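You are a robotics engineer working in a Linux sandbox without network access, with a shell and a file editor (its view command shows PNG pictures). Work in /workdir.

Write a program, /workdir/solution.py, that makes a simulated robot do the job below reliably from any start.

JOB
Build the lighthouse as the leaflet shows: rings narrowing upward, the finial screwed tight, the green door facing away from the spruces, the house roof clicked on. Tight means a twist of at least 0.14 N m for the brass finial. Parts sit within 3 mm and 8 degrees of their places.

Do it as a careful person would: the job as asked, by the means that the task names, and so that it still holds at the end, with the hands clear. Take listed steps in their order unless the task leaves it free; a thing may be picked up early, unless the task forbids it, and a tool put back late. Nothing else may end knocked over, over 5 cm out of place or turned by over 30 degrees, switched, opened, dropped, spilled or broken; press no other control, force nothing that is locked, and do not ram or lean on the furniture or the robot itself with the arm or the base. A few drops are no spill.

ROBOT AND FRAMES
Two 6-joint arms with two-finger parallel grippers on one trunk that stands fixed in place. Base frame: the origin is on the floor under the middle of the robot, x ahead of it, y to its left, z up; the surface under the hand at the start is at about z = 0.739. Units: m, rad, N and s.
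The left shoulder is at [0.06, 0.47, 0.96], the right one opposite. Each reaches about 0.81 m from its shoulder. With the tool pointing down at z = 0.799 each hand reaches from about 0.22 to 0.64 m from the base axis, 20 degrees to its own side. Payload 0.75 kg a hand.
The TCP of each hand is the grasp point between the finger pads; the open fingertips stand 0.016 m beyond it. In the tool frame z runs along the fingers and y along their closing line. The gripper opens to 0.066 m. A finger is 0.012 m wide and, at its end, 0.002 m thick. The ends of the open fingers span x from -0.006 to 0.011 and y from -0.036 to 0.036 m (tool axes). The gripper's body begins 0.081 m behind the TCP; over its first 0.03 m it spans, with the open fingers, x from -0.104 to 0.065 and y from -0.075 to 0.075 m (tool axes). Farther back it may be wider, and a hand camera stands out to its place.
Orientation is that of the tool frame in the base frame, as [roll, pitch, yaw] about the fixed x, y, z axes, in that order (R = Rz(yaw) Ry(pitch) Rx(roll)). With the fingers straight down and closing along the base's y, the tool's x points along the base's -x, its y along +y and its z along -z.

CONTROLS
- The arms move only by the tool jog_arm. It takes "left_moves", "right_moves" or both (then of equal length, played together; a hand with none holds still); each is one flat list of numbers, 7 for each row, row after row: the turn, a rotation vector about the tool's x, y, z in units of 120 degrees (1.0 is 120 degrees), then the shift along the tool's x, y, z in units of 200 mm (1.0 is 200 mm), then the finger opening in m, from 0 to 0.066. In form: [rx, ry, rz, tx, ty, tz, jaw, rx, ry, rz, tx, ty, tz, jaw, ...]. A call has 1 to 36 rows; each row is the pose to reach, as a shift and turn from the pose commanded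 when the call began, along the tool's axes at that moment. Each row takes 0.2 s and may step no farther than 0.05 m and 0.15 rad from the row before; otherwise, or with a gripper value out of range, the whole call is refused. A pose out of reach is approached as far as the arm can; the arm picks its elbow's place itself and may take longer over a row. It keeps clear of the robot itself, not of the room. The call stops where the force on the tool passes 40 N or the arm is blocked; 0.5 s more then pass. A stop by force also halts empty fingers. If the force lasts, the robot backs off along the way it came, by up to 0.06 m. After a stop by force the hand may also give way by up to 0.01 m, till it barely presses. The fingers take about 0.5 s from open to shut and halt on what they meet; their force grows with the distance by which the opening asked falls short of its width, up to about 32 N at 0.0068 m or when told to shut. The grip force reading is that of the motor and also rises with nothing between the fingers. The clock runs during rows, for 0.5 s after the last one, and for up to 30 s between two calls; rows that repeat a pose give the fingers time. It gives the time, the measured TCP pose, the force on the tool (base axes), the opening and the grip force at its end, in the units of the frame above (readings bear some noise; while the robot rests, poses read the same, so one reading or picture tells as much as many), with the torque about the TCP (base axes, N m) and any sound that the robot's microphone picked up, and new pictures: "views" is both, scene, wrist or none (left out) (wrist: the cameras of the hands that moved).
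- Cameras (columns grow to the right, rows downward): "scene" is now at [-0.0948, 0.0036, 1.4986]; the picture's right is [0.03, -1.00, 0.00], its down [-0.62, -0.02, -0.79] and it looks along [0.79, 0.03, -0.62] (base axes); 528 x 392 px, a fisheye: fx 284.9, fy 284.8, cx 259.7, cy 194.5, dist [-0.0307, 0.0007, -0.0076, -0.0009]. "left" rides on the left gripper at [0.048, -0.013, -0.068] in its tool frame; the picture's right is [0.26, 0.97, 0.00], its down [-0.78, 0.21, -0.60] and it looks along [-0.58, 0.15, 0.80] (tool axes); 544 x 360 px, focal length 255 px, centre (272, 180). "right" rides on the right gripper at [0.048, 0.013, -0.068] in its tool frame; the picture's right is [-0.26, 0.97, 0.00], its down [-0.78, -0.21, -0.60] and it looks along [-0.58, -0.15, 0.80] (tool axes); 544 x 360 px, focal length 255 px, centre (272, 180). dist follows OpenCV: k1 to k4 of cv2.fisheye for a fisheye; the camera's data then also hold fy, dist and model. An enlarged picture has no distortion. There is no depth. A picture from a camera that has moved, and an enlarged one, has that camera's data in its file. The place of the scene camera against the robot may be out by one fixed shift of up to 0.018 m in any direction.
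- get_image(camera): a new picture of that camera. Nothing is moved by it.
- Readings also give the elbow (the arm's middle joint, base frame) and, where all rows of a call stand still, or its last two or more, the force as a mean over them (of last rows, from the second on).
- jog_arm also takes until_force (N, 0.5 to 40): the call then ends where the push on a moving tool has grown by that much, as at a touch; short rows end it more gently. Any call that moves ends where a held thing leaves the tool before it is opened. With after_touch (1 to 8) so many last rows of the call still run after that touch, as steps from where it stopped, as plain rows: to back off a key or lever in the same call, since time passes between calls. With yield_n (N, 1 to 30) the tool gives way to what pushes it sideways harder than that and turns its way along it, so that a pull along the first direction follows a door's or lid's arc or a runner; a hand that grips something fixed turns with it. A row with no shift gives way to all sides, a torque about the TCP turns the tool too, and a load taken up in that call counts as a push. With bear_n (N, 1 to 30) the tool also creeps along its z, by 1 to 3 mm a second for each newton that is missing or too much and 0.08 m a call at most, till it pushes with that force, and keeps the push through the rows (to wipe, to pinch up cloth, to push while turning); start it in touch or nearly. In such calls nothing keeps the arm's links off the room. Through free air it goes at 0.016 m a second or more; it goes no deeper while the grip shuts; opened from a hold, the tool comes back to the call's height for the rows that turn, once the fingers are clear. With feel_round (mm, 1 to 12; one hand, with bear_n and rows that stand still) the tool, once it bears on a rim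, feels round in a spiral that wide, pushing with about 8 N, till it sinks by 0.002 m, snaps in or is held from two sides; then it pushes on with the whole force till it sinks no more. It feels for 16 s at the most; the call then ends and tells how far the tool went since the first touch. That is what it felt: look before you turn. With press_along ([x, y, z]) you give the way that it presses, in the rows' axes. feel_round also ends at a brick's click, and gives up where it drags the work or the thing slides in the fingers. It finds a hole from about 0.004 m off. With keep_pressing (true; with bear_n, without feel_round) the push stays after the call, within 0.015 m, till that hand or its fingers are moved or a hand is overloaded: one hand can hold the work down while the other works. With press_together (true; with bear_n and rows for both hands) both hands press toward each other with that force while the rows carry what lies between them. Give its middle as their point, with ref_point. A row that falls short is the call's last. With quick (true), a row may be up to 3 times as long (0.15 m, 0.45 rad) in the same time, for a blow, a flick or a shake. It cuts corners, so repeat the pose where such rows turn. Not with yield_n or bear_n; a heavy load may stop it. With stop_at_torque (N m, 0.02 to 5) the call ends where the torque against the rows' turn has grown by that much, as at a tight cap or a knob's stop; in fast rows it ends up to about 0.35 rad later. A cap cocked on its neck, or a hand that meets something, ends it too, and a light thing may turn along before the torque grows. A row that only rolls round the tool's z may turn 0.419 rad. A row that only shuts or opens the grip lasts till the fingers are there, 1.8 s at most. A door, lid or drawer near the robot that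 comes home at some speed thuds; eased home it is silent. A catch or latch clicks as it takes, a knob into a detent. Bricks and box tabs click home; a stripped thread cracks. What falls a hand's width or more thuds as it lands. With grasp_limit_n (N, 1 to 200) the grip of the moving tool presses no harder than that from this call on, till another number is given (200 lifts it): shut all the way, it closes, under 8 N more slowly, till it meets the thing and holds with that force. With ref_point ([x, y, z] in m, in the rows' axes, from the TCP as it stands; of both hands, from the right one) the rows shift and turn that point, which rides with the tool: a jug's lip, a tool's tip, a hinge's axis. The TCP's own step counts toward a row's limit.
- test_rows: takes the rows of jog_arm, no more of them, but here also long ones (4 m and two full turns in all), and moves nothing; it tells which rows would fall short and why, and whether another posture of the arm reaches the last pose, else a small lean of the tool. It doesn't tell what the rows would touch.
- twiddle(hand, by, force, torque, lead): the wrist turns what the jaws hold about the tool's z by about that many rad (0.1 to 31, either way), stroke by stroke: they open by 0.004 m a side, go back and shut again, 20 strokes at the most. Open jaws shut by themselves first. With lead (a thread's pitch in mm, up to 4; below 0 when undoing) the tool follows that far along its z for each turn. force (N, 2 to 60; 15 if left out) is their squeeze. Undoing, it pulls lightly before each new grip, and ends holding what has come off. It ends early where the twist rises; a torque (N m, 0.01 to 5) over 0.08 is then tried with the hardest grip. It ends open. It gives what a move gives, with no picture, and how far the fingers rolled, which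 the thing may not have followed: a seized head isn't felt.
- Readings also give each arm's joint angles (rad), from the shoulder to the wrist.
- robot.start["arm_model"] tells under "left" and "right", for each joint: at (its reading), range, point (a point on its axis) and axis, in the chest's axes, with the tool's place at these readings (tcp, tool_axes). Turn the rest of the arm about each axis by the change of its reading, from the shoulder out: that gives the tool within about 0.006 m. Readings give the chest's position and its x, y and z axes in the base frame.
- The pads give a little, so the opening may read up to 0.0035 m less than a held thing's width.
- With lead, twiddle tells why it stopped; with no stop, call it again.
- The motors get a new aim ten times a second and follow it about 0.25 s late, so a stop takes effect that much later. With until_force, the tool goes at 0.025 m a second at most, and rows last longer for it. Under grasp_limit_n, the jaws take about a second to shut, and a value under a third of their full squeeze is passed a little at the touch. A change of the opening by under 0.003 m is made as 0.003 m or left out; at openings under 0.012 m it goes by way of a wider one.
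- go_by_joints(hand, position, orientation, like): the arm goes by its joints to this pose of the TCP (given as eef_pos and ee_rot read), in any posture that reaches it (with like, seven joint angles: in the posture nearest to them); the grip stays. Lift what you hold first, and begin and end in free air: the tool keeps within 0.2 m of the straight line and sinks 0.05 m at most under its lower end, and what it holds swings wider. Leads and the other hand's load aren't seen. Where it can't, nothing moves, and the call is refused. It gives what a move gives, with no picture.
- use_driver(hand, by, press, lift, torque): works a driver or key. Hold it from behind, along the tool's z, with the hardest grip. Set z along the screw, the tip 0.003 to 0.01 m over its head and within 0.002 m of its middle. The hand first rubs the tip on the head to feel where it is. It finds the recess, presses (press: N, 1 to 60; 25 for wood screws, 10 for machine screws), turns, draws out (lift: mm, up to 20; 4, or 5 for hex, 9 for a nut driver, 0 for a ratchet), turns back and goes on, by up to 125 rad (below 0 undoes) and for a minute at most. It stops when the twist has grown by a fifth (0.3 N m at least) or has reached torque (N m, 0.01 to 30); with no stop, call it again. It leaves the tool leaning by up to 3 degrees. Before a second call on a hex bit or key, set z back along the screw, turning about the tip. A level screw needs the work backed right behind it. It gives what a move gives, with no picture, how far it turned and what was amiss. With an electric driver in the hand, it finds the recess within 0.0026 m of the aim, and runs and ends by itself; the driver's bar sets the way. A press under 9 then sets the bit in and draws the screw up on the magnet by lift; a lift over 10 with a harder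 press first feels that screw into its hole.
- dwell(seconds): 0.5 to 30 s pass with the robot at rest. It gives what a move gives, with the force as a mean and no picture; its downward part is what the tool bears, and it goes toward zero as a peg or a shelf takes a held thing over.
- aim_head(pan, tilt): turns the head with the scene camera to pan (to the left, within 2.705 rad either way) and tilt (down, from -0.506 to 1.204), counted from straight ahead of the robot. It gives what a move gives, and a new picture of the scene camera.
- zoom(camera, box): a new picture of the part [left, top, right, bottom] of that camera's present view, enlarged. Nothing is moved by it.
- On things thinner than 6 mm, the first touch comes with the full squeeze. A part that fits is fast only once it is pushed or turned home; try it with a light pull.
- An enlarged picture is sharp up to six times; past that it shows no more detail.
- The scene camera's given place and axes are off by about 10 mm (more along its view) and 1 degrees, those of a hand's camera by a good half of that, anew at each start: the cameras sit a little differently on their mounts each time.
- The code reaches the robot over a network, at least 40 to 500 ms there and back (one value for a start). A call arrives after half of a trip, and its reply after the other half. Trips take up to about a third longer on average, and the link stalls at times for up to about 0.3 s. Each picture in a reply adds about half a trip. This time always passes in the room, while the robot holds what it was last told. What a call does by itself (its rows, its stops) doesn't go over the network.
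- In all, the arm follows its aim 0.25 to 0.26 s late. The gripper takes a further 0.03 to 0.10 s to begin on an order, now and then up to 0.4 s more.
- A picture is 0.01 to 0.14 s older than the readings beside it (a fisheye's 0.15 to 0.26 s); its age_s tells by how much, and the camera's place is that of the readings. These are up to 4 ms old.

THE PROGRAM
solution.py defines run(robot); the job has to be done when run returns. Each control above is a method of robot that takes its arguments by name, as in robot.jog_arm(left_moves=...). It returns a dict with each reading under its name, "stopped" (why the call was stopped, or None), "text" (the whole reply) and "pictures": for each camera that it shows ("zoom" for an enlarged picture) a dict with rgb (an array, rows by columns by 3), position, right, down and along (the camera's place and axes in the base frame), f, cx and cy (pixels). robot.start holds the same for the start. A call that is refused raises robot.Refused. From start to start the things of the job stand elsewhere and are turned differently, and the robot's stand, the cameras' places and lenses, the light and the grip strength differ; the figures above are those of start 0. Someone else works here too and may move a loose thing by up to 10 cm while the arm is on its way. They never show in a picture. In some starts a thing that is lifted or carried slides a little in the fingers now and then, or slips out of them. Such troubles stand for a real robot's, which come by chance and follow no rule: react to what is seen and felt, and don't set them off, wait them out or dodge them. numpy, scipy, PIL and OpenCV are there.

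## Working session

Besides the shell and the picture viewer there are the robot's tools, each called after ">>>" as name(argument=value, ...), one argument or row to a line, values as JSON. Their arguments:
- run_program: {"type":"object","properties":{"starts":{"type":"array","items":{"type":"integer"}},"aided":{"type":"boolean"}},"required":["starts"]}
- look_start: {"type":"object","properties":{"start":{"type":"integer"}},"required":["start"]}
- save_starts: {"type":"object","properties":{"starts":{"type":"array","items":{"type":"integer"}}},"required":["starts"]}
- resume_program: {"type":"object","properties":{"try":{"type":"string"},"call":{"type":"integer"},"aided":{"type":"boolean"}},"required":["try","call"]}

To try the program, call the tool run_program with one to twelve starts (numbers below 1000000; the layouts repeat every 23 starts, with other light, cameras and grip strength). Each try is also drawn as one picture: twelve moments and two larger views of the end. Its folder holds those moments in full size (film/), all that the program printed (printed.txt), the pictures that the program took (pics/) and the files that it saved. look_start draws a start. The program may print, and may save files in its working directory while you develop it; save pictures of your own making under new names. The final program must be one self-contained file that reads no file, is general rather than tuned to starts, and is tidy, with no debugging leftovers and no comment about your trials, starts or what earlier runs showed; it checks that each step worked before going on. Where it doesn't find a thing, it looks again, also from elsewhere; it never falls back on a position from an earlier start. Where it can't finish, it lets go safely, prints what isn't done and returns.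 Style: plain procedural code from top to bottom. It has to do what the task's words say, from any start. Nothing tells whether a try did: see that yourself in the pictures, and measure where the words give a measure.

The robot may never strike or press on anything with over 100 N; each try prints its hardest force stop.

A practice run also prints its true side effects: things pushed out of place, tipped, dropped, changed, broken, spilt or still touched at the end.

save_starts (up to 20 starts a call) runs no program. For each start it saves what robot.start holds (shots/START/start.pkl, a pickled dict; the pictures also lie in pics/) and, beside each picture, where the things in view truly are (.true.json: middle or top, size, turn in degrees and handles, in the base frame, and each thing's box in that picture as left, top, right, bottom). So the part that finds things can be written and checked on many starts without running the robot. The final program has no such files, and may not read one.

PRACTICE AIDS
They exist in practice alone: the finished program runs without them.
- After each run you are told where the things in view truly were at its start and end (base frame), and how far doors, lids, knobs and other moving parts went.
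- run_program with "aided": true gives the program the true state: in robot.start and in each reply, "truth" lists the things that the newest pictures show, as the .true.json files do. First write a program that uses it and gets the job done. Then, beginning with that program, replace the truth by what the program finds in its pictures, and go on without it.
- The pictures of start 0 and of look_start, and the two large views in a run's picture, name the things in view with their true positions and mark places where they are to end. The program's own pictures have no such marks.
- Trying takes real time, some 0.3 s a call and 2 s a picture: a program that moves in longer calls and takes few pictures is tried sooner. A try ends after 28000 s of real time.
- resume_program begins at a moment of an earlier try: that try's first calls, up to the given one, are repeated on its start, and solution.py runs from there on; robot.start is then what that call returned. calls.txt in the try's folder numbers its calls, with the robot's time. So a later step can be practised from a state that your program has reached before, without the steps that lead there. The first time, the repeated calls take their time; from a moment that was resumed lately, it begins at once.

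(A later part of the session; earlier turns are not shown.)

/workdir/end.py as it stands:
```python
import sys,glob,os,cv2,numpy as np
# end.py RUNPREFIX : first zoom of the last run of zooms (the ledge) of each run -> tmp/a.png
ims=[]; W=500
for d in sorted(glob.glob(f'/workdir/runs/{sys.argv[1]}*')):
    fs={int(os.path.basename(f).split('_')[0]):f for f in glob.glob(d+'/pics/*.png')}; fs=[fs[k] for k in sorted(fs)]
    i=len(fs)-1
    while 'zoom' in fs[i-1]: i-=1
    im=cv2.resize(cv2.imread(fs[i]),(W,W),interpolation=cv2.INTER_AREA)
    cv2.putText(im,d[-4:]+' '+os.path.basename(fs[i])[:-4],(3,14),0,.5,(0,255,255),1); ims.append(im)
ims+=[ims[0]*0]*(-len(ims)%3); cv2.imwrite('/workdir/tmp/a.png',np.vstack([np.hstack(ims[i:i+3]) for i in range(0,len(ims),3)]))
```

>>> run_program(
  starts=[1018,1019,1020,1021,1022,1023],
)

```text
start 1018: the program ran to its end; ended at 1967 s after 957 calls; force stops 0; side effects: none; picture: runs/050_start1018/film.png
truly, at the start (base frame, m): granite ledge middle [0.503, -0.016, 0.86], turned 93.0 degrees; tower plinth middle [0.444, 0.196, 0.772], turned -89.0 degrees; large red ring middle [0.529, 0.28, 0.777], turned -89.0 degrees; large white ring middle [0.388, 0.424, 0.759], turned 5.0 degrees; medium red ring middle [0.638, 0.147, 0.77], turned -105.0 degrees; medium white ring middle [0.39, 0.278, 0.771], turned 116.0 degrees; small red ring middle [0.68, 0.36, 0.768], turned 98.0 degrees; small white ring middle [0.531, 0.198, 0.777], turned -89.0 degrees; railed gallery middle [0.527, 0.363, 0.776], turned -89.0 degrees; amber lens middle [0.381, -0.287, 0.76], turned -15.0 degrees; lantern window middle [0.386, -0.357, 0.762], turned 173.0 degrees; lantern dome middle [0.649, 0.291, 0.776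], turned -151.0 degrees; keeper house middle [0.482, -0.287, 0.784], turned 42.0 degrees; brick chimney middle [0.452, -0.355, 0.783], turned -143.0 degrees; oil shed middle [0.621, -0.4, 0.784], turned 103.0 degrees; toy spruce middle [0.506, -0.173, 0.769], turned 155.0 degrees
truly, at the end (base frame, m): granite ledge middle [0.395, -0.01, 0.86], turned 40.0 degrees; tower plinth middle [0.316, -0.037, 0.776], turned 115.0 degrees; large red ring middle [0.316, -0.037, 0.792], turned 114.0 degrees; large white ring middle [0.317, -0.037, 0.813], turned -2.0 degrees; medium red ring middle [0.317, -0.037, 0.833], turned -50.0 degrees; medium white ring middle [0.316, -0.037, 0.854], turned -72.0 degrees; small red ring middle [0.316, -0.037, 0.875], turned -28.0 degrees; railed gallery middle [0.316, -0.037, 0.915], turned 177.0 degrees; amber lens middle [0.316, -0.037, 0.926], turned 6.0 degrees; lantern window middle [0.316, -0.038, 0.928], turned -156.0 degrees; lantern dome middle [0.316, -0.037, 0.952], turned 166.0 degrees; keeper house middle [0.421, -0.023, 0.783], turned 40.0 degrees; brick chimney middle [0.42, -0.023, 0.825], turned -141.0 degrees; oil shed middle [0.485, 0.015, 0.783], turned -140.0 degrees; toy spruce middle [0.455, 0.07, 0.795], turned -35.0 degrees; toy spruce middle [0.403, 0.07, 0.795], turned 85.0 degrees
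The lighthouse is built.

start 1019: the program ran to its end; ended at 1889 s after 954 calls; force stops 0; side effects: none; picture: runs/050_start1019/film.png
truly, at the start (base frame, m): granite ledge middle [0.493, -0.015, 0.846], turned -86.0 degrees; tower plinth middle [0.437, 0.174, 0.762], turned 111.0 degrees; large red ring middle [0.484, 0.274, 0.766], turned 10.0 degrees; large white ring middle [0.423, 0.381, 0.766], turned 162.0 degrees; medium red ring middle [0.629, 0.154, 0.761], turned -9.0 degrees; medium white ring middle [0.379, 0.261, 0.749], turned 102.0 degrees; small red ring middle [0.63, 0.389, 0.766], turned 153.0 degrees; small white ring middle [0.534, 0.163, 0.766], turned 142.0 degrees; railed gallery middle [0.501, 0.367, 0.765], turned 96.0 degrees; amber lens middle [0.462, -0.334, 0.767], turned 153.0 degrees; lantern window middle [0.437, -0.283, 0.769], turned 37.0 degrees; lantern dome middle [0.572, 0.297, 0.765], turned -33.0 degrees; keeper house middle [0.532, -0.216, 0.773], turned 76.0 degrees; brick chimney middle [0.383, -0.282, 0.755], turned 180.0 degrees; oil shed middle [0.639, -0.391, 0.773], turned -30.0 degrees; toy spruce middle [0.652, -0.16, 0.774], turned 90.0 degrees
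truly, at the end (base frame, m): granite ledge middle [0.423, -0.002, 0.846], turned -42.0 degrees; tower plinth middle [0.387, 0.069, 0.765], turned 108.0 degrees; large red ring middle [0.386, 0.07, 0.781], turned -159.0 degrees; large white ring middle [0.387, 0.07, 0.801], turned 51.0 degrees; medium red ring middle [0.387, 0.069, 0.82], turned -72.0 degrees; medium white ring middle [0.387, 0.069, 0.84], turned 18.0 degrees; small red ring middle [0.387, 0.07, 0.86], turned 82.0 degrees; railed gallery middle [0.387, 0.069, 0.899], turned 49.0 degrees; lantern dome middle [0.386, 0.07, 0.934], turned -73.0 degrees; keeper house middle [0.414, -0.027, 0.772], turned -42.0 degrees; oil shed middle [0.459, -0.084, 0.772], turned -42.0 degrees; toy spruce middle [0.5, 0.001, 0.783], turned 105.0 degrees; toy spruce middle [0.467, 0.033, 0.783], turned -31.0 degrees; toy spruce middle [0.507, -0.048, 0.783], turned 9.0 degrees; fog bell middle [0.343, -0.002, 0.777], turned 78.0 degrees; brass finial middle [0.387, 0.07, 0.955], turned -47.0 degrees
The lighthouse is built.

start 1020: the program ran to its end; ended at 2080 s after 1100 calls; force stops 0; side effects: none; picture: runs/050_start1020/film.png
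truly, at the start (base frame, m): granite ledge middle [0.5, -0.133, 0.848], turned -97.0 degrees; tower plinth middle [0.439, 0.104, 0.765], turned -94.0 degrees; large red ring middle [0.518, 0.142, 0.769], turned -153.0 degrees; large white ring middle [0.449, 0.31, 0.763], turned 142.0 degrees; medium red ring middle [0.59, 0.041, 0.762], turned -110.0 degrees; medium white ring middle [0.379, 0.211, 0.752], turned -54.0 degrees; small white ring middle [0.413, 0.044, 0.752], turned -83.0 degrees; railed gallery middle [0.531, 0.253, 0.768], turned -94.0 degrees; amber lens middle [0.343, -0.315, 0.754], turned -11.0 degrees; lantern window middle [0.304, -0.461, 0.755], turned -111.0 degrees; lantern dome middle [0.619, 0.209, 0.768], turned -126.0 degrees; keeper house middle [0.471, -0.305, 0.776], turned 33.0 degrees; brick chimney middle [0.349, -0.408, 0.758], turned 116.0 degrees; oil shed middle [0.433, -0.57, 0.756], turned 168.0 degrees; toy spruce middle [0.611, -0.283, 0.777], turned -154.0 degrees; toy spruce middle [0.579, -0.387, 0.782], turned -94.0 degrees
truly, at the end (base frame, m): granite ledge middle [0.415, -0.144, 0.848], turned -51.0 degrees; large red ring middle [0.391, -0.069, 0.784], turned -92.0 degrees; large white ring middle [0.391, -0.069, 0.803], turned -47.0 degrees; medium red ring middle [0.39, -0.069, 0.822], turned -122.0 degrees; medium white ring middle [0.391, -0.069, 0.842], turned -150.0 degrees; small red ring middle [0.391, -0.07, 0.861], turned -140.0 degrees; railed gallery middle [0.391, -0.07, 0.9], turned -167.0 degrees; amber lens middle [0.391, -0.07, 0.91], turned 24.0 degrees; lantern window middle [0.391, -0.069, 0.912], turned -141.0 degrees; lantern dome middle [0.391, -0.069, 0.934], turned -144.0 degrees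; keeper house middle [0.403, -0.168, 0.775], turned -51.0 degrees; brick chimney middle [0.403, -0.167, 0.815], turned 39.0 degrees; oil shed middle [0.439, -0.23, 0.775], turned 129.0 degrees; toy spruce middle [0.464, -0.117, 0.786], turned -137.0 degrees; toy spruce middle [0.49, -0.154, 0.786], turned -18.0 degrees; toy spruce middle [0.49, -0.202, 0.786], turned -167.0 degrees
medium red ring: stopped in row 7 (left hand): the held thing left the tool; the commanded pose is now the measured one
The lighthouse is built.

start 1021: the program ran to its end; ended at 2108 s after 1016 calls; force stops 0; side effects: none; picture: runs/050_start1021/film.png
truly, at the start (base frame, m): granite ledge middle [0.526, -0.009, 0.849], turned -84.0 degrees; tower plinth middle [0.417, 0.185, 0.761], turned -28.0 degrees; large red ring middle [0.533, 0.289, 0.766], turned -5.0 degrees; large white ring middle [0.429, 0.427, 0.748], turned -108.0 degrees; medium red ring middle [0.623, 0.189, 0.766], turned 125.0 degrees; medium white ring middle [0.413, 0.262, 0.766], turned -78.0 degrees; small red ring middle [0.599, 0.394, 0.766], turned -91.0 degrees; small white ring middle [0.547, 0.219, 0.766], turned -11.0 degrees; railed gallery middle [0.516, 0.369, 0.765], turned -84.0 degrees; amber lens middle [0.396, -0.35, 0.75], turned 8.0 degrees; lantern window middle [0.417, -0.277, 0.752], turned -74.0 degrees; lantern dome middle [0.611, 0.296, 0.765], turned -84.0 degrees; keeper house middle [0.58, -0.148, 0.757], turned -176.0 degrees; brick chimney middle [0.481, -0.32, 0.772], turned -178.0 degrees; oil shed middle [0.517, -0.472, 0.753], turned 100.0 degrees; toy spruce middle [0.726, -0.208, 0.755], turned -26.0 degrees
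truly, at the end (base frame, m): granite ledge middle [0.438, 0.009, 0.849], turned -34.0 degrees; tower plinth middle [0.392, 0.077, 0.765], turned -17.0 degrees; large red ring middle [0.392, 0.077, 0.781], turned -40.0 degrees; large white ring middle [0.391, 0.077, 0.802], turned 20.0 degrees; medium red ring middle [0.391, 0.077, 0.823], turned -147.0 degrees; medium white ring middle [0.391, 0.077, 0.843], turned 26.0 degrees; small red ring middle [0.392, 0.077, 0.864], turned -160.0 degrees; railed gallery middle [0.391, 0.077, 0.904], turned -124.0 degrees; lantern dome middle [0.391, 0.077, 0.94], turned -121.0 degrees; keeper house middle [0.433, -0.019, 0.772], turned -34.0 degrees; oil shed middle [0.488, -0.071, 0.773], turned 146.0 degrees; toy spruce middle [0.518, 0.022, 0.784], turned -132.0 degrees; toy spruce middle [0.531, -0.027, 0.784], turned -66.0 degrees; toy spruce middle [0.48, 0.05, 0.784], turned 176.0 degrees; fog bell middle [0.356, -0.003, 0.777], turned -7.0 degrees; brass finial middle [0.392, 0.077, 0.962], turned 25.0 degrees
The lighthouse is built.

start 1022: the program ran to its end; ended at 2443 s after 1077 calls; force stops 0; side effects: none; picture: runs/050_start1022/film.png
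truly, at the start (base frame, m): granite ledge middle [0.572, 0.049, 0.842], turned 90.0 degrees; tower plinth middle [0.396, 0.229, 0.749], turned 112.0 degrees; large red ring middle [0.521, 0.373, 0.762], turned -88.0 degrees; large white ring middle [0.408, 0.517, 0.745], turned 162.0 degrees; medium red ring middle [0.63, 0.351, 0.762], turned 177.0 degrees; medium white ring middle [0.4, 0.376, 0.762], turned -71.0 degrees; small red ring middle [0.626, 0.488, 0.762], turned 165.0 degrees; small white ring middle [0.524, 0.293, 0.762], turned -88.0 degrees; railed gallery middle [0.519, 0.452, 0.761], turned -88.0 degrees; amber lens middle [0.446, -0.298, 0.763], turned -179.0 degrees; lantern window middle [0.443, -0.196, 0.765], turned -88.0 degrees; lantern dome middle [0.531, 0.233, 0.744], turned -173.0 degrees; keeper house middle [0.451, -0.125, 0.769], turned 175.0 degrees; brick chimney middle [0.377, -0.134, 0.751], turned -168.0 degrees; oil shed middle [0.567, -0.367, 0.749], turned -76.0 degrees; toy spruce middle [0.631, -0.124, 0.775], turned -88.0 degrees
truly, at the end (base frame, m): granite ledge middle [0.386, 0.034, 0.842], turned 26.0 degrees; tower plinth middle [0.306, 0.027, 0.761], turned 145.0 degrees; large red ring middle [0.306, 0.028, 0.777], turned -124.0 degrees; large white ring middle [0.307, 0.027, 0.797], turned 156.0 degrees; medium red ring middle [0.306, 0.027, 0.817], turned 20.0 degrees; medium white ring middle [0.306, 0.027, 0.836], turned -50.0 degrees; small red ring middle [0.306, 0.027, 0.856], turned 40.0 degrees; railed gallery middle [0.306, 0.027, 0.896], turned -139.0 degrees; lantern window middle [0.306, 0.026, 0.908], turned -50.0 degrees; lantern dome middle [0.306, 0.027, 0.931], turned -158.0 degrees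; keeper house middle [0.407, 0.015, 0.768], turned -154.0 degrees; brick chimney middle [0.407, 0.015, 0.809], turned -155.0 degrees; oil shed middle [0.477, 0.036, 0.768], turned 26.0 degrees; toy spruce middle [0.372, 0.089, 0.779], turned 9.0 degrees; toy spruce middle [0.413, 0.107, 0.779], turned -49.0 degrees; toy spruce middle [0.461, 0.094, 0.779], turned -134.0 degrees
the cameras do not agree on the ledge
The lighthouse is built.

start 1023: the program ran to its end; ended at 2182 s after 1001 calls; force stops 0; side effects: none; picture: runs/050_start1023/film.png
truly, at the start (base frame, m): granite ledge middle [0.477, -0.054, 0.859], turned -1.0 degrees; tower plinth middle [0.408, 0.177, 0.77], turned -18.0 degrees; large red ring middle [0.53, 0.26, 0.774], turned -93.0 degrees; large white ring middle [0.416, 0.358, 0.774], turned 86.0 degrees; medium red ring middle [0.604, 0.231, 0.774], turned 60.0 degrees; medium white ring middle [0.411, 0.268, 0.774], turned 112.0 degrees; small red ring middle [0.678, 0.335, 0.767], turned 93.0 degrees; small white ring middle [0.58, 0.109, 0.756], turned 16.0 degrees; railed gallery middle [0.536, 0.343, 0.774], turned -93.0 degrees; amber lens middle [0.316, -0.362, 0.758], turned 36.0 degrees; lantern window middle [0.34, -0.248, 0.76], turned -118.0 degrees; lantern dome middle [0.508, 0.148, 0.774], turned -7.0 degrees; keeper house middle [0.461, -0.298, 0.782], turned -111.0 degrees; brick chimney middle [0.352, -0.373, 0.763], turned -78.0 degrees; oil shed middle [0.549, -0.515, 0.759], turned -167.0 degrees; toy spruce middle [0.513, -0.166, 0.765], turned 157.0 degrees
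truly, at the end (base frame, m): granite ledge middle [0.398, -0.018, 0.859], turned 0.0 degrees; tower plinth middle [0.319, 0.012, 0.774], turned -1.0 degrees; large red ring middle [0.319, 0.013, 0.79], turned 116.0 degrees; large white ring middle [0.319, 0.013, 0.811], turned -157.0 degrees; medium red ring middle [0.319, 0.013, 0.832], turned 62.0 degrees; medium white ring middle [0.319, 0.013, 0.853], turned 54.0 degrees; small red ring middle [0.319, 0.013, 0.874], turned -40.0 degrees; railed gallery middle [0.319, 0.012, 0.915], turned -148.0 degrees; lantern window middle [0.318, 0.011, 0.928], turned -1.0 degrees; lantern dome middle [0.319, 0.013, 0.952], turned -40.0 degrees; keeper house middle [0.409, -0.045, 0.781], turned 0.0 degrees; oil shed middle [0.485, -0.057, 0.781], turned 0.0 degrees; toy spruce middle [0.457, 0.039, 0.793], turned 132.0 degrees; toy spruce middle [0.497, 0.005, 0.793], turned -112.0 degrees; toy spruce middle [0.409, 0.041, 0.793], turned -64.0 degrees; fog bell middle [0.335, -0.075, 0.786], turned -39.0 degrees
spruce: a pose was out of reach
spruce: it is not where it was
finial: it is not where it was
The lighthouse is built.
```

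```bash
cd /workdir && python end.py 050
```

```text
(no output)
```

View /workdir/tmp/a.png

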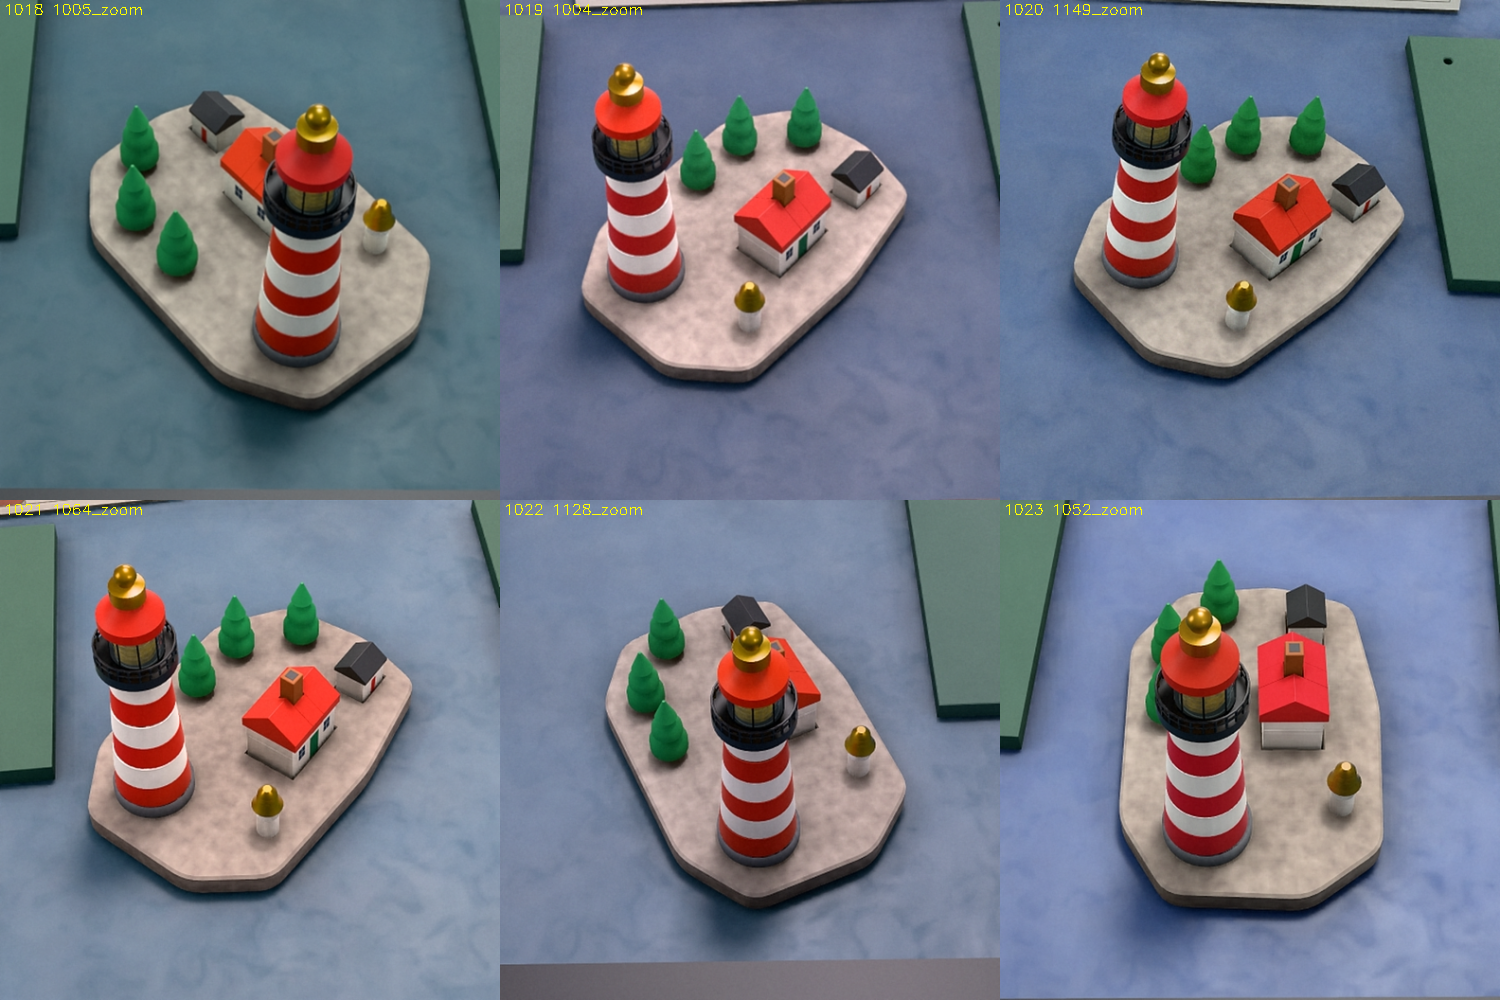

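```bash
cd /workdir && wc -l src/*.py && grep -n -i "door" src/*.py
```

```text
    89 src/10_geometry.py
    95 src/20_mesh.py
   168 src/22_kit.py
    48 src/25_colour.py
   190 src/30_fit.py
    71 src/40_arm.py
   108 src/42_room.py
   149 src/45_motion.py
   202 src/50_survey.py
   208 src/52_parts.py
   126 src/55_calibrate.py
   164 src/60_plan.py
   286 src/70_handle.py
    57 src/71_sweep.py
    39 src/72_press.py
    82 src/75_screw.py
    87 src/80_tow.py
    88 src/89_world.py
  2257 total
src/20_mesh.py:57:    """A door or window painted on a wall that faces along y."""
src/22_kit.py:50:    doors = [patch(0, y, 9.1, 5.6, 16.8, RED) for y in (-12.5, 12.5)]
src/22_kit.py:51:    return join(walls, *doors, prism([(-14, 24), (14, 24), (14, 26.7), (0, 37), (-14, 26.7)], 31, BLACK))
```

```bash
cd /workdir && cat src/52_parts.py
```

```text
# ---------------------------------------------------------------- finding the parts


def slabs(w):
    """Pose, outline and height of the ledge and the mats."""
    return [(w.ledge, LEDGE_RIM, DECK * MM), *((T, PAD_RIM, MAT_THICKNESS * MM) for T in w.mats)]


def outside(rim, points):
    """How far points lie outside an outline."""
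    return (points[:, :2] @ rim[:, :2].T + rim[:, 2]).max(1)


def grounded(w, part, T, eye):
    """The poses on the line of sight from eye through T at which a part can rest, by how little they cut into things."""
    ray = apply(T, part.middle) - eye
    foot = apply(T, part.shell)[:, 2].min() - w.table
    sinks = {0, part.socket} if T[2, 2] > 0.9 and part.name in PEGGED else {0}
    options = []
    for on, sink in [(None, 0), *itertools.product(range(3), sinks)]:
        level = 0 if on is None else slabs(w)[on][2] * w.size - sink
        U = shifted(T, ray * (level - foot) / ray[2])
        cut = 0
        for k, (slab, rim, top) in enumerate(slabs(w)):
            points = apply(inv(slab) @ U, part.middle[None] if k == on else part.shell)
            beyond = outside(rim, points)
            cut = max(cut, beyond[0] if k == on else np.minimum(-beyond, top - points[:, 2]).max())
        options.append((cut, U))
    goal = goal_of(w, part)
    U = shifted(T, ray * ((goal[:2, 3] - eye[:2]) @ ray[:2] / (ray[:2] @ ray[:2]) - 1))
    if norm(apply(U, part.middle)[:2] - goal[:2, 3]) < 0.6 * part.radius and -0.02 < (U - goal)[2, 3] < entry(w, part) + 0.02:
        options = [option for option in options if not part.on_rod or norm((option[1] - goal)[:2, 3]) > 0.7 * part.radius]
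        options += [(0, shifted(U, ray * (height - (U - goal)[2, 3]) / ray[2])) for height in {0, part.socket, max((U - goal)[2, 3], 0)}]
    options.sort(key=lambda option: option[0])
    return [U for cut, U in options if cut < options[0][0] + 4 * MM]


def screens(w, pic, part, T):
    """What may hide a part near T in a picture, with poses in the camera's frame."""
    eye, C = pic['camera'][:3, 3], inv(pic['camera'])
    ray = unit(apply(T, part.middle) - eye)
    near = [(other.mesh, other.T) for other in w.parts if other is not part and other.T is not None
            and norm(np.cross(apply(other.T, other.middle) - eye, ray)) < 0.07]
    return [*pic.get('screens', []), *((mesh, C @ U) for mesh, U in [(LEDGE, w.ledge), *((PAD, mat) for mat in w.mats), *near])]


def fit_part(w, part, pics, T, tilt, height, reaches=(8, 5, 3), aside=6 * MM):
    """Fits a part to pictures, of which the last is trusted most; tilt, height and aside tell how far T may be off."""
    def moved(x):
        return nudged(T @ pose(p=part.middle), x) @ pose(p=-part.middle)

    sights = [dict(pic=pic, mesh=part.mesh, others=screens(w, pic, part, T), count=120,
                   place=lambda x, C=inv(pic['camera']), earlier=pic is not pics[-1]: C @ shifted(moved(x), earlier * x[6:]))
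              for pic in pics]
    x = fit(sights, [aside, aside, height, tilt, tilt, 0.2] + [2 * MM] * 3, reaches)[0]
    score = 0.8 * part.radius * (T[2, 2] > 0.8 and not any('hand' in pic for pic in pics))  # from afar, upright is likelier
    for s in sights:
        line, (alike, area) = s['line'], filling(s['pic'], part.mesh, s['place'](x), s['others'])
        score += (s['hit'] - 0.55).sum() * line['spacing'] * line['pixel'] + (alike - 0.9) * area / (5 * MM)
        support = s['support'] * min(1, 3 * line['share']) * min(1, alike / 0.7)
    return SimpleNamespace(T=moved(x), support=support, score=score, sights=sights)


def lookalikes(part, T):
    """The poses in which the part has nearly the same outline as at T."""
    turns = [about(2, np.pi / 8) if part.name in REVERSIBLE else about(0, np.pi)]
    if part.boxy:
        turns = [R for R in CUBE_TURNS if np.trace(R) < 2]
    return [T @ pose(R, part.middle - R @ part.middle) for R in turns]


def likeliest(expected, rivals):
    """The expected fit, unless a rival is clearly better."""
    return best_of([expected, *(rival for rival in rivals if rival.score > expected.score + 6 * MM)])


def levelled(part, T):
    """T turned onto the nearest face of the part."""
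    down = -T[2, :3]
    faces = np.array([-Z, *part.faces]) @ about(2, part.round * np.arctan2(down[1], down[0])).T
    return T @ pose(shortest_turn(faces[np.argmax(faces @ down)], down), part.middle) @ pose(p=-part.middle)


def slid(w, part, pic, T):
    """T moved a little along the table, to where it goes best with a picture."""
    U = pic['camera'] @ slide(pic, part.mesh, inv(pic['camera']) @ T, 7 * MM, 0, screens(w, pic, part, T), 8)[1]
    return on_ray(U, pic['camera'], T[2, 3])


def refine(w, part, pics, T):
    """The resting pose near T that explains the pictures best; flat on a face, unless it clearly leans."""
    eye = pics[0]['camera'][:3, 3]
    free = best_of(fit_part(w, part, pics, V, 0.15, MM) for U in grounded(w, part, T, eye) for V in (U, slid(w, part, pics[-1], U)))
    free = likeliest(free, (fit_part(w, part, pics, V, 0.15, MM) for U in lookalikes(part, free.T) for V in grounded(w, part, U, eye)))
    flat = best_of(fit_part(w, part, pics, V, 1e-4, 0.7 * MM) for U in grounded(w, part, levelled(part, free.T), eye)
                   for V in (U, slid(w, part, pics[-1], U)))
    return flat if flat.support > free.support - 0.04 and flat.score > 0.8 * free.score else free


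def attitudes(part, effort):
    """Turns to try for a part: upright; then on each of its faces; then any."""
    any_way = [about(2, spin) @ about(1, tilt) @ Z for tilt in np.arange(20, 90 if part.name in REVERSIBLE else 180, 20) * DEG
               for spin in ([0] if part.round else np.arange(0, 360 / len(part.turns), 45) * DEG)]
    for down in ([-Z], [face for face in part.faces if face[2] > -0.99], any_way)[effort]:
        count = int(1 + 19 * abs(down[0])) if part.round else (24, 24, 16)[effort]
        for heading in np.arange(count if effort or part.round else count // len(part.turns)) * 2 * np.pi / count:
            yield about(2, heading) @ shortest_turn(down, -Z)


def explained(w, pic):
    """The pixels that show the fingers or known parts, and the paints of the ledge and the leaflet."""
    C = inv(pic['camera'])
    canvas = np.full(pic['rgb'].shape[:2], 255, np.uint8)
    things = [*pic.get('screens', []), *((part.mesh, C @ part.T) for part in w.parts if part.T is not None)]
    for mesh, T in sorted(things, key=lambda thing: -thing[1][2, 3]):
        paint_map(pic, mesh, T, canvas)
    shown = (canvas != 255) & (likeness(pic['tone'], np.minimum(canvas, WIRE)) + (canvas >= DARK) > 0.1)
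    return shown, paint_map(pic, LEDGE, C @ w.ledge, paint_map(pic, leaflet_mesh(*w.leaflet), C))


def unlike_table(w, pic):
    """From 0.3 to 1, how much each pixel of a picture differs from the usual tone of the tabletop."""
    tones = np.stack(pic['tone'], -1)
    flat, points = top_view({**pic, 'rgb': tones}, w.table)
    usual = np.median(flat[(w.tabletop > 0) & inside(pic, project(pic, points))], axis=0)
    return 1 - 0.7 / (1 + norm((tones - usual) / np.float32([0.05, 0.05, 0.3]), axis=2) ** 3)


def seeds(w, pic, paint, known, count):
    """Points over the table where a picture shows patches of a paint that nothing known explains."""
    if paint == WIRE:
        shown = np.minimum(cv2.morphologyEx(pic['tone'][2], cv2.MORPH_BLACKHAT, np.ones((7, 7))), 0.6) * 3
    else:
        shown = likeness(pic['tone'], paint) * (1 - (known[1] == STONE) * likeness(pic['tone'], STONE)) * unlike_table(w, pic)
    taken = cv2.dilate(np.uint8(known[0] | (known[1] == (SHADE if paint >= WHITE else BRASS))), np.ones((5, 5)))
    shown, points = top_view({**pic, 'rgb': np.pad((shown * (1 - taken))[3:-3, 3:-3], 3)}, w.table + 0.025)
    blob = (cv2.GaussianBlur(shown, (0, 0), 4 if paint >= WHITE else 2.2) - cv2.GaussianBlur(shown, (0, 0), 16)) * w.tabletop
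    out = []
    while len(out) < count and blob.max() > 0.08:
        out.append(points.reshape(-1, 3)[blob.argmax()])
        blob[norm(points - out[-1], axis=2) < 0.024] = 0
    return out


def search(w, part, pic, seed, effort):
    """The likeliest poses of a part round a seed."""
    C, eye = inv(pic['camera']), pic['camera'][:3, 3]
    others = screens(w, pic, part, pose(p=seed))
    others = [other for other in others if hidden(apply(C, seed + 0.02 * np.array([X, -X, Y, -Y])), *other).any()]
    tries = sorted((slide(pic, part.blurred, C @ pose(R, seed - R @ part.middle), 0.01 + part.radius / 2, 0, others, 9)
                    for R in attitudes(part, effort)), key=lambda tried: -tried[0])
    return [fit_part(w, part, [pic], T, 0.2, 2 * MM, (10, 6, 4, 3)) for score, rough in tries[:4 + effort] if score > 0.2
            for T in grounded(w, part, pic['camera'] @ rough, eye)]


def is_new(w, pic, known, part, T):
    """Whether a part at T is in its place, or else before the leaflet, within the picture and not mostly on pixels that are known."""
    uv = project(pic, apply(T, part.shell[None] * 0.8 + 0.2 * part.middle))
    shown = sample(np.float32(known[0]), uv).mean() < 0.6 and inside(pic, uv).mean() > (0.95 if 'hand' in pic else 0.5)
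    return shown and behind(w.leaflet, apply(T, part.middle)) < -0.25 * part.radius or sits(part, T, goal_of(w, part), 8 * MM, 10 * DEG)


def misses(part, T):
    """How often a hand has sought the part at T in vain."""
    return sum(norm(apply(T - U, part.middle)) < 0.012 for U in part.missed)


def find_parts(w, pic, wanted=None):
    """Looks in a picture for the parts whose place is unknown, for a wanted one also round its goal; the clearest are taken first."""
    pic['tone'] = tone(pic['rgb'])
    offers = []
    for effort, enough in enumerate((0.8, 0.75, 0.7 if 'hand' in pic else 0.55)):
        missing = {part.name: part for part in w.parts if part.T is None}
        known = explained(w, pic)
        spots = {paint: seeds(w, pic, paint, known, 2 + 2 * sum(paint in part.paints for part in w.parts if part.T is None))
                 for paint in {paint for part in missing.values() for paint in part.paints}}
        offers += [(part.name, found) for part in missing.values() for paint in part.paints for seed in spots[paint]
                   for found in search(w, part, pic, seed, effort)]
        if wanted and wanted.T is None:
            offers += [(wanted.name, found) for height in (0, wanted.socket)
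                       for found in search(w, wanted, pic, apply(goal_of(w, wanted), wanted.middle + height * Z), effort)]
        for name, found in sorted(offers, key=lambda offer: -offer[1].score):
            part = next((part for part in [wanted, *w.parts] if part and part.name == name and part.T is None), None)
            if part and found.support > enough - 0.1 and found.score > 0 and is_new(w, pic, known, part, found.T):
                found = refine(w, part, [pic], found.T)
                if found.support > min(enough + 0.1 * misses(part, found.T), 0.85) and is_new(w, pic, known, part, found.T):
                    part.T, part.seen = found.T, [pic]
                    known = explained(w, pic)


def review(w, pic):
    """Finds the mats anew if they have moved, and forgets the places of the parts that a picture from the head does not show there."""
    C = inv(w.head)
    things = [(LEDGE, C @ w.ledge), *((part.mesh, C @ part.T) for part in w.parts if part.T is not None)]
    for k, mat in enumerate(w.mats):
        found = fit_flat(pic, PAD, mat, others=things)
        if found.score < 0.6:
            found = best_of([found, fit_mat(pic, find_mats(pic, w.ledge)[k])])
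        w.mats[k] = found.T
    w.furniture = furniture(w)
    for part in w.parts:
        built_in = part.done and (part.on_rod or any(other.base is part and other.done for other in w.parts))
        if part.T is not None and not built_in:
            found = fit_part(w, part, [pic], part.T, 0.02, MM, (5, 3))
            if found.support < (0.3 if part.done else 0.55) and found.sights[0]['line']['share'] > 0.5:
                part.T, part.done = None, False
```

```bash
cd /workdir && cat src/22_kit.py src/25_colour.py
```

```text
# ---------------------------------------------------------------- the kit, in mm at full size

USUAL_SIZE = 0.96
DECK, ROD_STEP, ROD_TOP, POCKET_DEPTH, MAT_THICKNESS = 22.6, 216.6, 227, 5, 18
ROD, BELL_HOLE, HOUSE_POCKET, SHED_POCKET = (-79, 31.4), (-63, -56.6), (11, -26.6), (87, -38.6)
SPRUCE_HOLES = [(11, 59.4), (59, 57.4), (99, 23.4)]


def ledge_mesh():
    corners = [(-125.3, 57.6), (-128.7, -33.2), (-93.1, -82.4), (18.5, -88.4), (111.4, -74.7), (128.8, -17.4),
               (123.1, 51.2), (74.9, 87.4), (-70.4, 89.5)]
    levels = [(0, 0, 3.8), (1, 0, 3.8), (1, 0, DECK - 2.5), (1, 1.75, DECK), (0, 0, DECK)]
    slab = loft([np.insert(k * rounded(corners, 20, inset), 2, z, 1) for k, inset, z in levels], [SHADE, SHADE, STONE, STONE])
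    holes = [lathe([(0, DECK), (8.5, DECK), (6.5, DECK - 1), (0, DECK - 1)], [STONE, STONE, DARK], at, 16)
             for at in [BELL_HOLE, *SPRUCE_HOLES]]
    floor = DECK - POCKET_DEPTH
    pockets = [block([(0, 0, DECK), (l + 2, w + 2, DECK), (l, w, DECK - 1), (l, w, floor), (0, 0, floor)],
                     [STONE, STONE, SHADE, SHADE], at) for l, w, at in ((57.6, 41.4, HOUSE_POCKET), (31.8, 25.5, SHED_POCKET))]
    return join(slab, MAST, *map(dent, holes + pockets))


def mat_mesh():
    mesh = block([(0, 0, 0), (255, 255, 0), (255, 255, MAT_THICKNESS), (0, 0, MAT_THICKNESS)], [DARK, DARK, MAT])
    return showing(mesh, mesh['V'][mesh['edges'], 2].min(1) > 0)


def leaflet_mesh(a, b):
    """The leaflet on its stand, leaning back from the line between a and b."""
    back = unit(np.cross(b - a, Z))
    ring = np.array([0 * Z, 280 * Z + 150 * back, 170 * back])
    return loft([end / MM + ring * k + ring.mean(0) * (1 - k) for end, k in ((a, 0), (a, 1), (b, 1), (b, 0))], SHADE)


def fingers_mesh(gap):
    sections = [(-66, -25, 30, 6.3, 28), (-57, -25, 32, 6.3, 28), (-42.6, -21.1, 20.7, 5.1, 26.3), (16, -1.3, 8.9, 0, 0.5)]
    rings = np.array([[(a, inner, z), (b, inner, z), (b, outer, z), (a, outer, z)] for z, a, b, inner, outer in sections])
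    rings = np.array([rings[0] * 0 + rings[0].mean(0), *rings, rings[0] * 0 + rings[-1].mean(0)]) + Y * gap / 2 / MM
    mesh = join(loft(rings, DARK), loft(rings[:, ::-1] * [1, -1, 1], DARK))
    return {**mesh, 'sharp': mesh['sharp'] & False}


def house_mesh():
    walls = block([(0, 0, 0.3), (56, 40, 0.3), (56, 40, 35.8), (30.8, 18.6, 35.8), (30.8, 18.6, 26), (0, 0, 26)], WHITE)
    windows = [patch(side * x, y, 21, 7.7, 11, DARK) for side in (-1, 1) for x, y in ((16, -20.1), (12, 20.1))]
    return join(walls, patch(0, -20.1, 14, 10.8, 24, GREEN), *windows)


def shed_mesh():
    walls = block([(0, 0, 0), (30, 24, 0), (30, 24, 24), (0, 0, 24)], WHITE)
    doors = [patch(0, y, 9.1, 5.6, 16.8, RED) for y in (-12.5, 12.5)]
    return join(walls, *doors, prism([(-14, 24), (14, 24), (14, 26.7), (0, 37), (-14, 26.7)], 31, BLACK))


def roof_mesh():
    body = prism([(-23, 0), (23, 0), (23, 7.7), (0, 23.4), (-23, 7.7)], 58, RED)
    mouth = np.array([(1, 0, 23.4), (1, 1, 19), (-1, 1, 19), (-1, 0, 23.4), (-1, -1, 19), (1, -1, 19)]) * [6.45, 6.45, 1]
    flue = loft([mouth * 0 + Z * 23.4, mouth, mouth * [1, 1, 0] + Z * 5, mouth * 0 + Z * 5], RED)
    flue['N'][:6] *= -1
    flue['sharp'] &= flue['sides'].max(1) >= 6
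    return join(body, flue, block([(0, 0, -8), (30, 18, -8), (30, 18, 0), (0, 0, 0)], RED))


def window_mesh():
    bars = [lathe([(0, 2), (0.1, 2), (0.1, 26), (0, 26)], WIRE, 16.8 * about_z[:2], 3)
            for about_z in (turn(Z * k * np.pi / 4)[0] for k in range(8))]
    return join(hoop(33.8, 1.2), hoop(33.8, 26.8), *bars, *(hoop(d, z, GLASS) for d in (28, 34) for z in (0, 28)))


def ring_mesh(k):
    return tube([(54 - 2.8 * k, 0.3), (51.2 - 2.8 * k, 20.7)], (RED, WHITE)[k % 2])


MAST = lathe([(0, DECK), (9.8, DECK), (9.8, 211.9), (5.8, ROD_STEP), (5.8, 226), (3.8, ROD_TOP), (0, ROD_TOP)], BRASS, ROD, 24)
LEDGE = ledge_mesh()
PAD = mat_mesh()
LEDGE_RIM, PAD_RIM = (ConvexHull(mesh['V'][:, :2]).equations for mesh in (LEDGE, PAD))
RINGS = [f'{size} {colour} ring' for size in ('large', 'medium', 'small') for colour in ('red', 'white')]
MESHES = {
    'bell post': lathe([(0, 0), (4.2, 0), (6.2, 1), (6.2, 12), (16, 12), (16, 31.6), (9, 35), (5.2, 35), (5.2, 41.5), (21.6, 41.5),
                        (15.7, 45.7), (12.5, 55.3), (5.7, 59.4), (0, 59.4)], [WOOD] * 3 + [WHITE] * 4 + [BLACK] + [BRASS] * 5, n=24),
    'spruce': lathe([(0, 0), (4.4, 0), (6.2, 1), (6.2, 12), (11, 12), (11, 19.2), (28, 19.2), (28, 29.3), (18.6, 39.3), (23, 39.3),
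                     (22.2, 45.3), (13.2, 55.2), (16, 55.2), (1.8, 73.6), (0, 73.6)], [WOOD] * 3 + [BARK] * 2 + [GREEN] * 9, n=24),
    'shed': shed_mesh(),
    'house': house_mesh(),
    'roof': roof_mesh(),
    'chimney': block([(0, 0, 0), (11.7, 11.7, 0), (11.7, 11.7, 34), (7.1, 7.1, 34), (0, 0, 34)], [BRICK] * 3 + [BLACK]),
    'plinth': tube([(58, 0.5), (55.5, 11.7)], GREY),
    **{name: ring_mesh(k) for k, name in enumerate(RINGS)},
    'gallery': join(tube([(51.4, 0), (53, 8)], [BLACK, DARK] * 2), hoop(51, 13.4), hoop(51, 18.4)),
    'lens': tube([(24.4, 0.3), (26, 6), (26, 18), (24.4, 23.7)], AMBER),
    'window': window_mesh(),
    'dome': creased(tube([(42, 0.3), (42, 8), (19.1, 19.8)], RED), 8),
    'finial': lathe([(0, 9), (7, 9), (7, 0), (22, 0), (22, 11), (7.5, 12.9), (11.6, 14.8), (13.8, 18.6), (11.9, 22.1), (6.9, 24.6),
                     (0, 25.5)], [SHEEN] * 4 + [BRASS] * 6),
}
BLURRED = {**MESHES, 'gallery': lathe([(0, 0), (53, 0), (53, 19.5), (0, 19.5)], [BLACK, DARK, BLACK])}


# ---------------------------------------------------------------- the parts, in the leaflet's order

ROUND = 24
PEGGED = ('bell post', 'spruce', 'roof')
FASTENED = ('roof', 'finial')
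ANY_ORDER = ('bell post', 'spruce', 'shed', 'house')  # these share one step of the leaflet
REVERSIBLE = ('plinth', 'lens', 'window')  # these look the same either way up
UNCLEAR_END_ON = {'bell post': 2, 'window': 2.5, 'finial': 1}  # costs of grasps in which the hand's camera looks along them
HOUSE_FOOT = DECK - POCKET_DEPTH
# Name, place on the ledge, height there, depth of its socket, turns that leave it as it was,
# and grips (closing axis, width, height, reluctance).
STEPS = [
    ('bell post', BELL_HOLE, DECK - 12, 12, ROUND, [(Y, 16, 23, 0), (Y, 18, 45, 3)]),
    *[('spruce', hole, DECK - 12, 12, ROUND, [(Y, 28, 25, 0), (Y, 22.6, 42, 1.5), (Y, 15, 57, 4)]) for hole in SPRUCE_HOLES],
    ('shed', SHED_POCKET, HOUSE_FOOT, POCKET_DEPTH, 2, [(X, 30.5, 17, 0), (Y, 28, 25, 1), (Z, 37, 18.5, 2)]),
    ('house', HOUSE_POCKET, HOUSE_FOOT, POCKET_DEPTH, 1, [(Y, 40, 20, 0), (X, 56, 20, 0), (Z, 36, 18, 2)]),
    ('roof', HOUSE_POCKET, HOUSE_FOOT + 36, 8, 2, [(X, 58, 9, 0), (Y, 46, 4, 1)]),
    ('chimney', HOUSE_POCKET, HOUSE_FOOT + 43.3, 16, 4, [(Y, 11.7, 26, 0), (Y, 11.7, 14, 1), (Z, 34, 17, 2)]),
    ('plinth', ROD, DECK, 0, ROUND, [(Y, 57, 6, 0)]),
    *[(name, ROD, DECK + 12 + 21 * k, 0, ROUND, [(Y, 53 - 2.8 * k, 10, 0)]) for k, name in enumerate(RINGS)],
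    ('gallery', ROD, DECK + 138, 0, ROUND, [(Y, 53, 6, 0)]),
    ('lens', ROD, DECK + 146, 0, ROUND, [(Y, 26, 14, 0), (Z, 24, 12, 2)]),
    ('window', ROD, DECK + 146, 24, ROUND, [(Y, 34, 17, 0), (Z, 28, 14, 4)]),
    ('dome', ROD, DECK + 174, 0, ROUND, [(Y, 42, 3, 0)]),
    ('finial', ROD, DECK + 194, 10, ROUND, [(Y, 22, 5.5, 0), (Y, 13.6, 18.6, 3), (Z, 25, 12.5, 5)]),
]


def faces_of(V, is_round):
    """The directions that point down when corners V, given from their centre of weight, rest firmly on a table."""
    normals = ConvexHull(V).equations[:, :3]
    if is_round:
        normals = np.outer(norm(normals[:, :2], axis=1), X) + normals * Z
    tipped = about(2, np.arange(8) * np.pi / 4) @ unit(Z + 0.5 * X)
    faces = []
    for n in sorted(normals, key=lambda n: (V @ n).max()):
        if all(n @ face < 0.98 for face in faces) and (V @ shortest_turn(Z, n) @ tipped.T).max(0).min() > (V @ n).max() - 0.3 * MM:
            faces.append(n)
    return faces


def new_part(step, size):
    name, at, height, socket, turns, grips = step
    mesh, blurred = (dict(meshes[name], V=meshes[name]['V'] * size) for meshes in (MESHES, BLURRED))
    a, b, c = mesh['V'][mesh['F']].transpose(1, 0, 2)
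    area = norm(np.cross(b - a, c - a), axis=1)
    middle = area @ (a + b + c) / 3 / area.sum() * Z
    grasps, widths, costs = grasps_of(grips, size)
    costs += UNCLEAR_END_ON.get(name, 0) * (np.abs(grasps[:, 2, :3] @ [-0.55, 0, 0.83]) > 0.92)
    if name == 'bell post':  # leaning fingers let it cock in its hole
        costs += 5 * (grasps[:, 2, 2] > -0.9)
    openings = np.minimum(np.ptp(mesh['V'] @ grasps[:, :3, 1].T, axis=0) + 0.012, WIDE)
    faces = [face for face in faces_of(mesh['V'] - middle, turns == ROUND) if face[2] < 0.9 or name not in REVERSIBLE]
    return SimpleNamespace(
        name=name, mesh=mesh, blurred=blurred, middle=middle, radius=norm(mesh['V'] - middle, axis=1).max(),
        paints=np.flatnonzero(np.bincount(mesh['paint'], area * ~np.isin(mesh['paint'], (SHEEN, DARK, GLASS))) > 0.25 * area.sum()),
        shell=shell(mesh['V'], 2 * MM), faces=faces, round=turns == ROUND, on_rod=at == ROD, boxy=height == HOUSE_FOOT,
        seat=np.array([*at, height]) * MM * size, socket=(socket or ROD_STEP - height) * MM * size,
        turns=pose(about(2, np.arange(turns) * 2 * np.pi / turns)), grasps=grasps, widths=widths, openings=openings, costs=costs,
        T=None, seen=[], missed=[], blocked=0, tries=0, base=None, fast=name not in FASTENED, done=False)


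def new_kit(size):
    parts = [new_part(step, size) for step in STEPS]
    for below, part in zip(parts, parts[1:]):
        if (below.seat[:2] == part.seat[:2]).all():
            part.base = below
    return parts


# ---------------------------------------------------------------- colours

# For each paint, the ranges of log(red/green), log(blue/green) and log(brightness/128).
PAINT = np.float32([ranges for _, ranges in sorted({
    RED: [(0.58, 2.8), (-2.0, 1.0), (-1.1, 0.9)],
    GREEN: [(-2.6, -0.56), (-1.2, -0.32), (-0.9, 0.8)],
    BRASS: [(0.0, 0.44), (-3.0, -0.5), (-1.1, 0.6)],
    AMBER: [(0.03, 0.42), (-3.4, -0.3), (-0.3, 0.9)],
    BRICK: [(0.27, 0.75), (-1.7, -0.2), (-1.3, 0.6)],
    WOOD: [(0.05, 0.35), (-0.9, -0.18), (-1.0, 0.6)],
    BARK: [(0.25, 0.75), (-1.0, -0.2), (-1.4, 0.1)],
    WHITE: [(-0.08, 0.05), (-0.07, 0.04), (-0.35, 0.9)],
    GREY: [(-0.11, 0.0), (-0.01, 0.08), (-1.3, 0.45)],
    BLACK: [(-0.15, 0.06), (-0.06, 0.09), (-3.0, -0.15)],
    STONE: [(0.0, 0.1), (-0.11, -0.02), (0.1, 0.8)],
    SHADE: [(-0.12, 0.2), (-0.2, 0.12), (-1.3, 0.0)],
    MAT: [(-0.45, -0.19), (-0.24, -0.05), (-0.4, 0.5)],
    SHEEN: [(-0.4, 0.6), (-3.0, -0.3), (-3.0, 0.7)],
    DARK: [(-1.2, 0.6), (-0.6, 0.7), (-3.0, -0.55)],
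    WIRE: [(-1.2, 0.6), (-0.6, 0.7), (-3.0, -0.3)],
    GLASS: [(-3.0, 3.0), (-3.0, 3.0), (-3.0, 0.9)],
}.items())])
STONE_COLOUR = np.array([205, 195, 182])


def tone(rgb):
    r, g, b = np.moveaxis(np.log(rgb + np.float32(8)), -1, 0)
    return r - g, b - g, np.maximum(np.maximum(r, g), b) - np.float32(np.log(136))


def likeness(tones, paint):
    """From 0 to 1, how well tones go with a paint; a sheen may make it paler, and give black any hue."""
    pale = np.clip(1.4 - 1.6 * tones[2], 0.5, 1)
    low, high = PAINT[paint, :, 0], PAINT[paint, :, 1]
    red, blue, light = (t - np.clip(t, np.minimum(low[..., k], low[..., k] * pale), np.maximum(high[..., k], high[..., k] * pale))
                        for k, t in enumerate(tones))
    spread = 0.03 + 0.02 * np.exp(-1.5 * tones[2]) + ((paint == BLACK) & (tones[2] < -1.05))
    d = (red ** 2 + blue ** 2) / spread ** 2 + (light / 0.2) ** 2
    return 1 / (1 + d * np.sqrt(d))


def prepare(picture, gain=1):
    """A picture made ready for fitting, with the camera's pose as the robot gives it."""
    u, _, v = np.linalg.svd(np.column_stack([picture['right'], picture['down'], picture['along']]))
    return dict(rgb=cv2.GaussianBlur(picture['rgb'] * np.float32(gain) * np.ones(3, np.float32), (0, 0), 0.6), f=picture['f'],
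                centre=np.array([picture['cx'], picture['cy']]) - 0.5, given=pose(u @ v, picture['position']))
```

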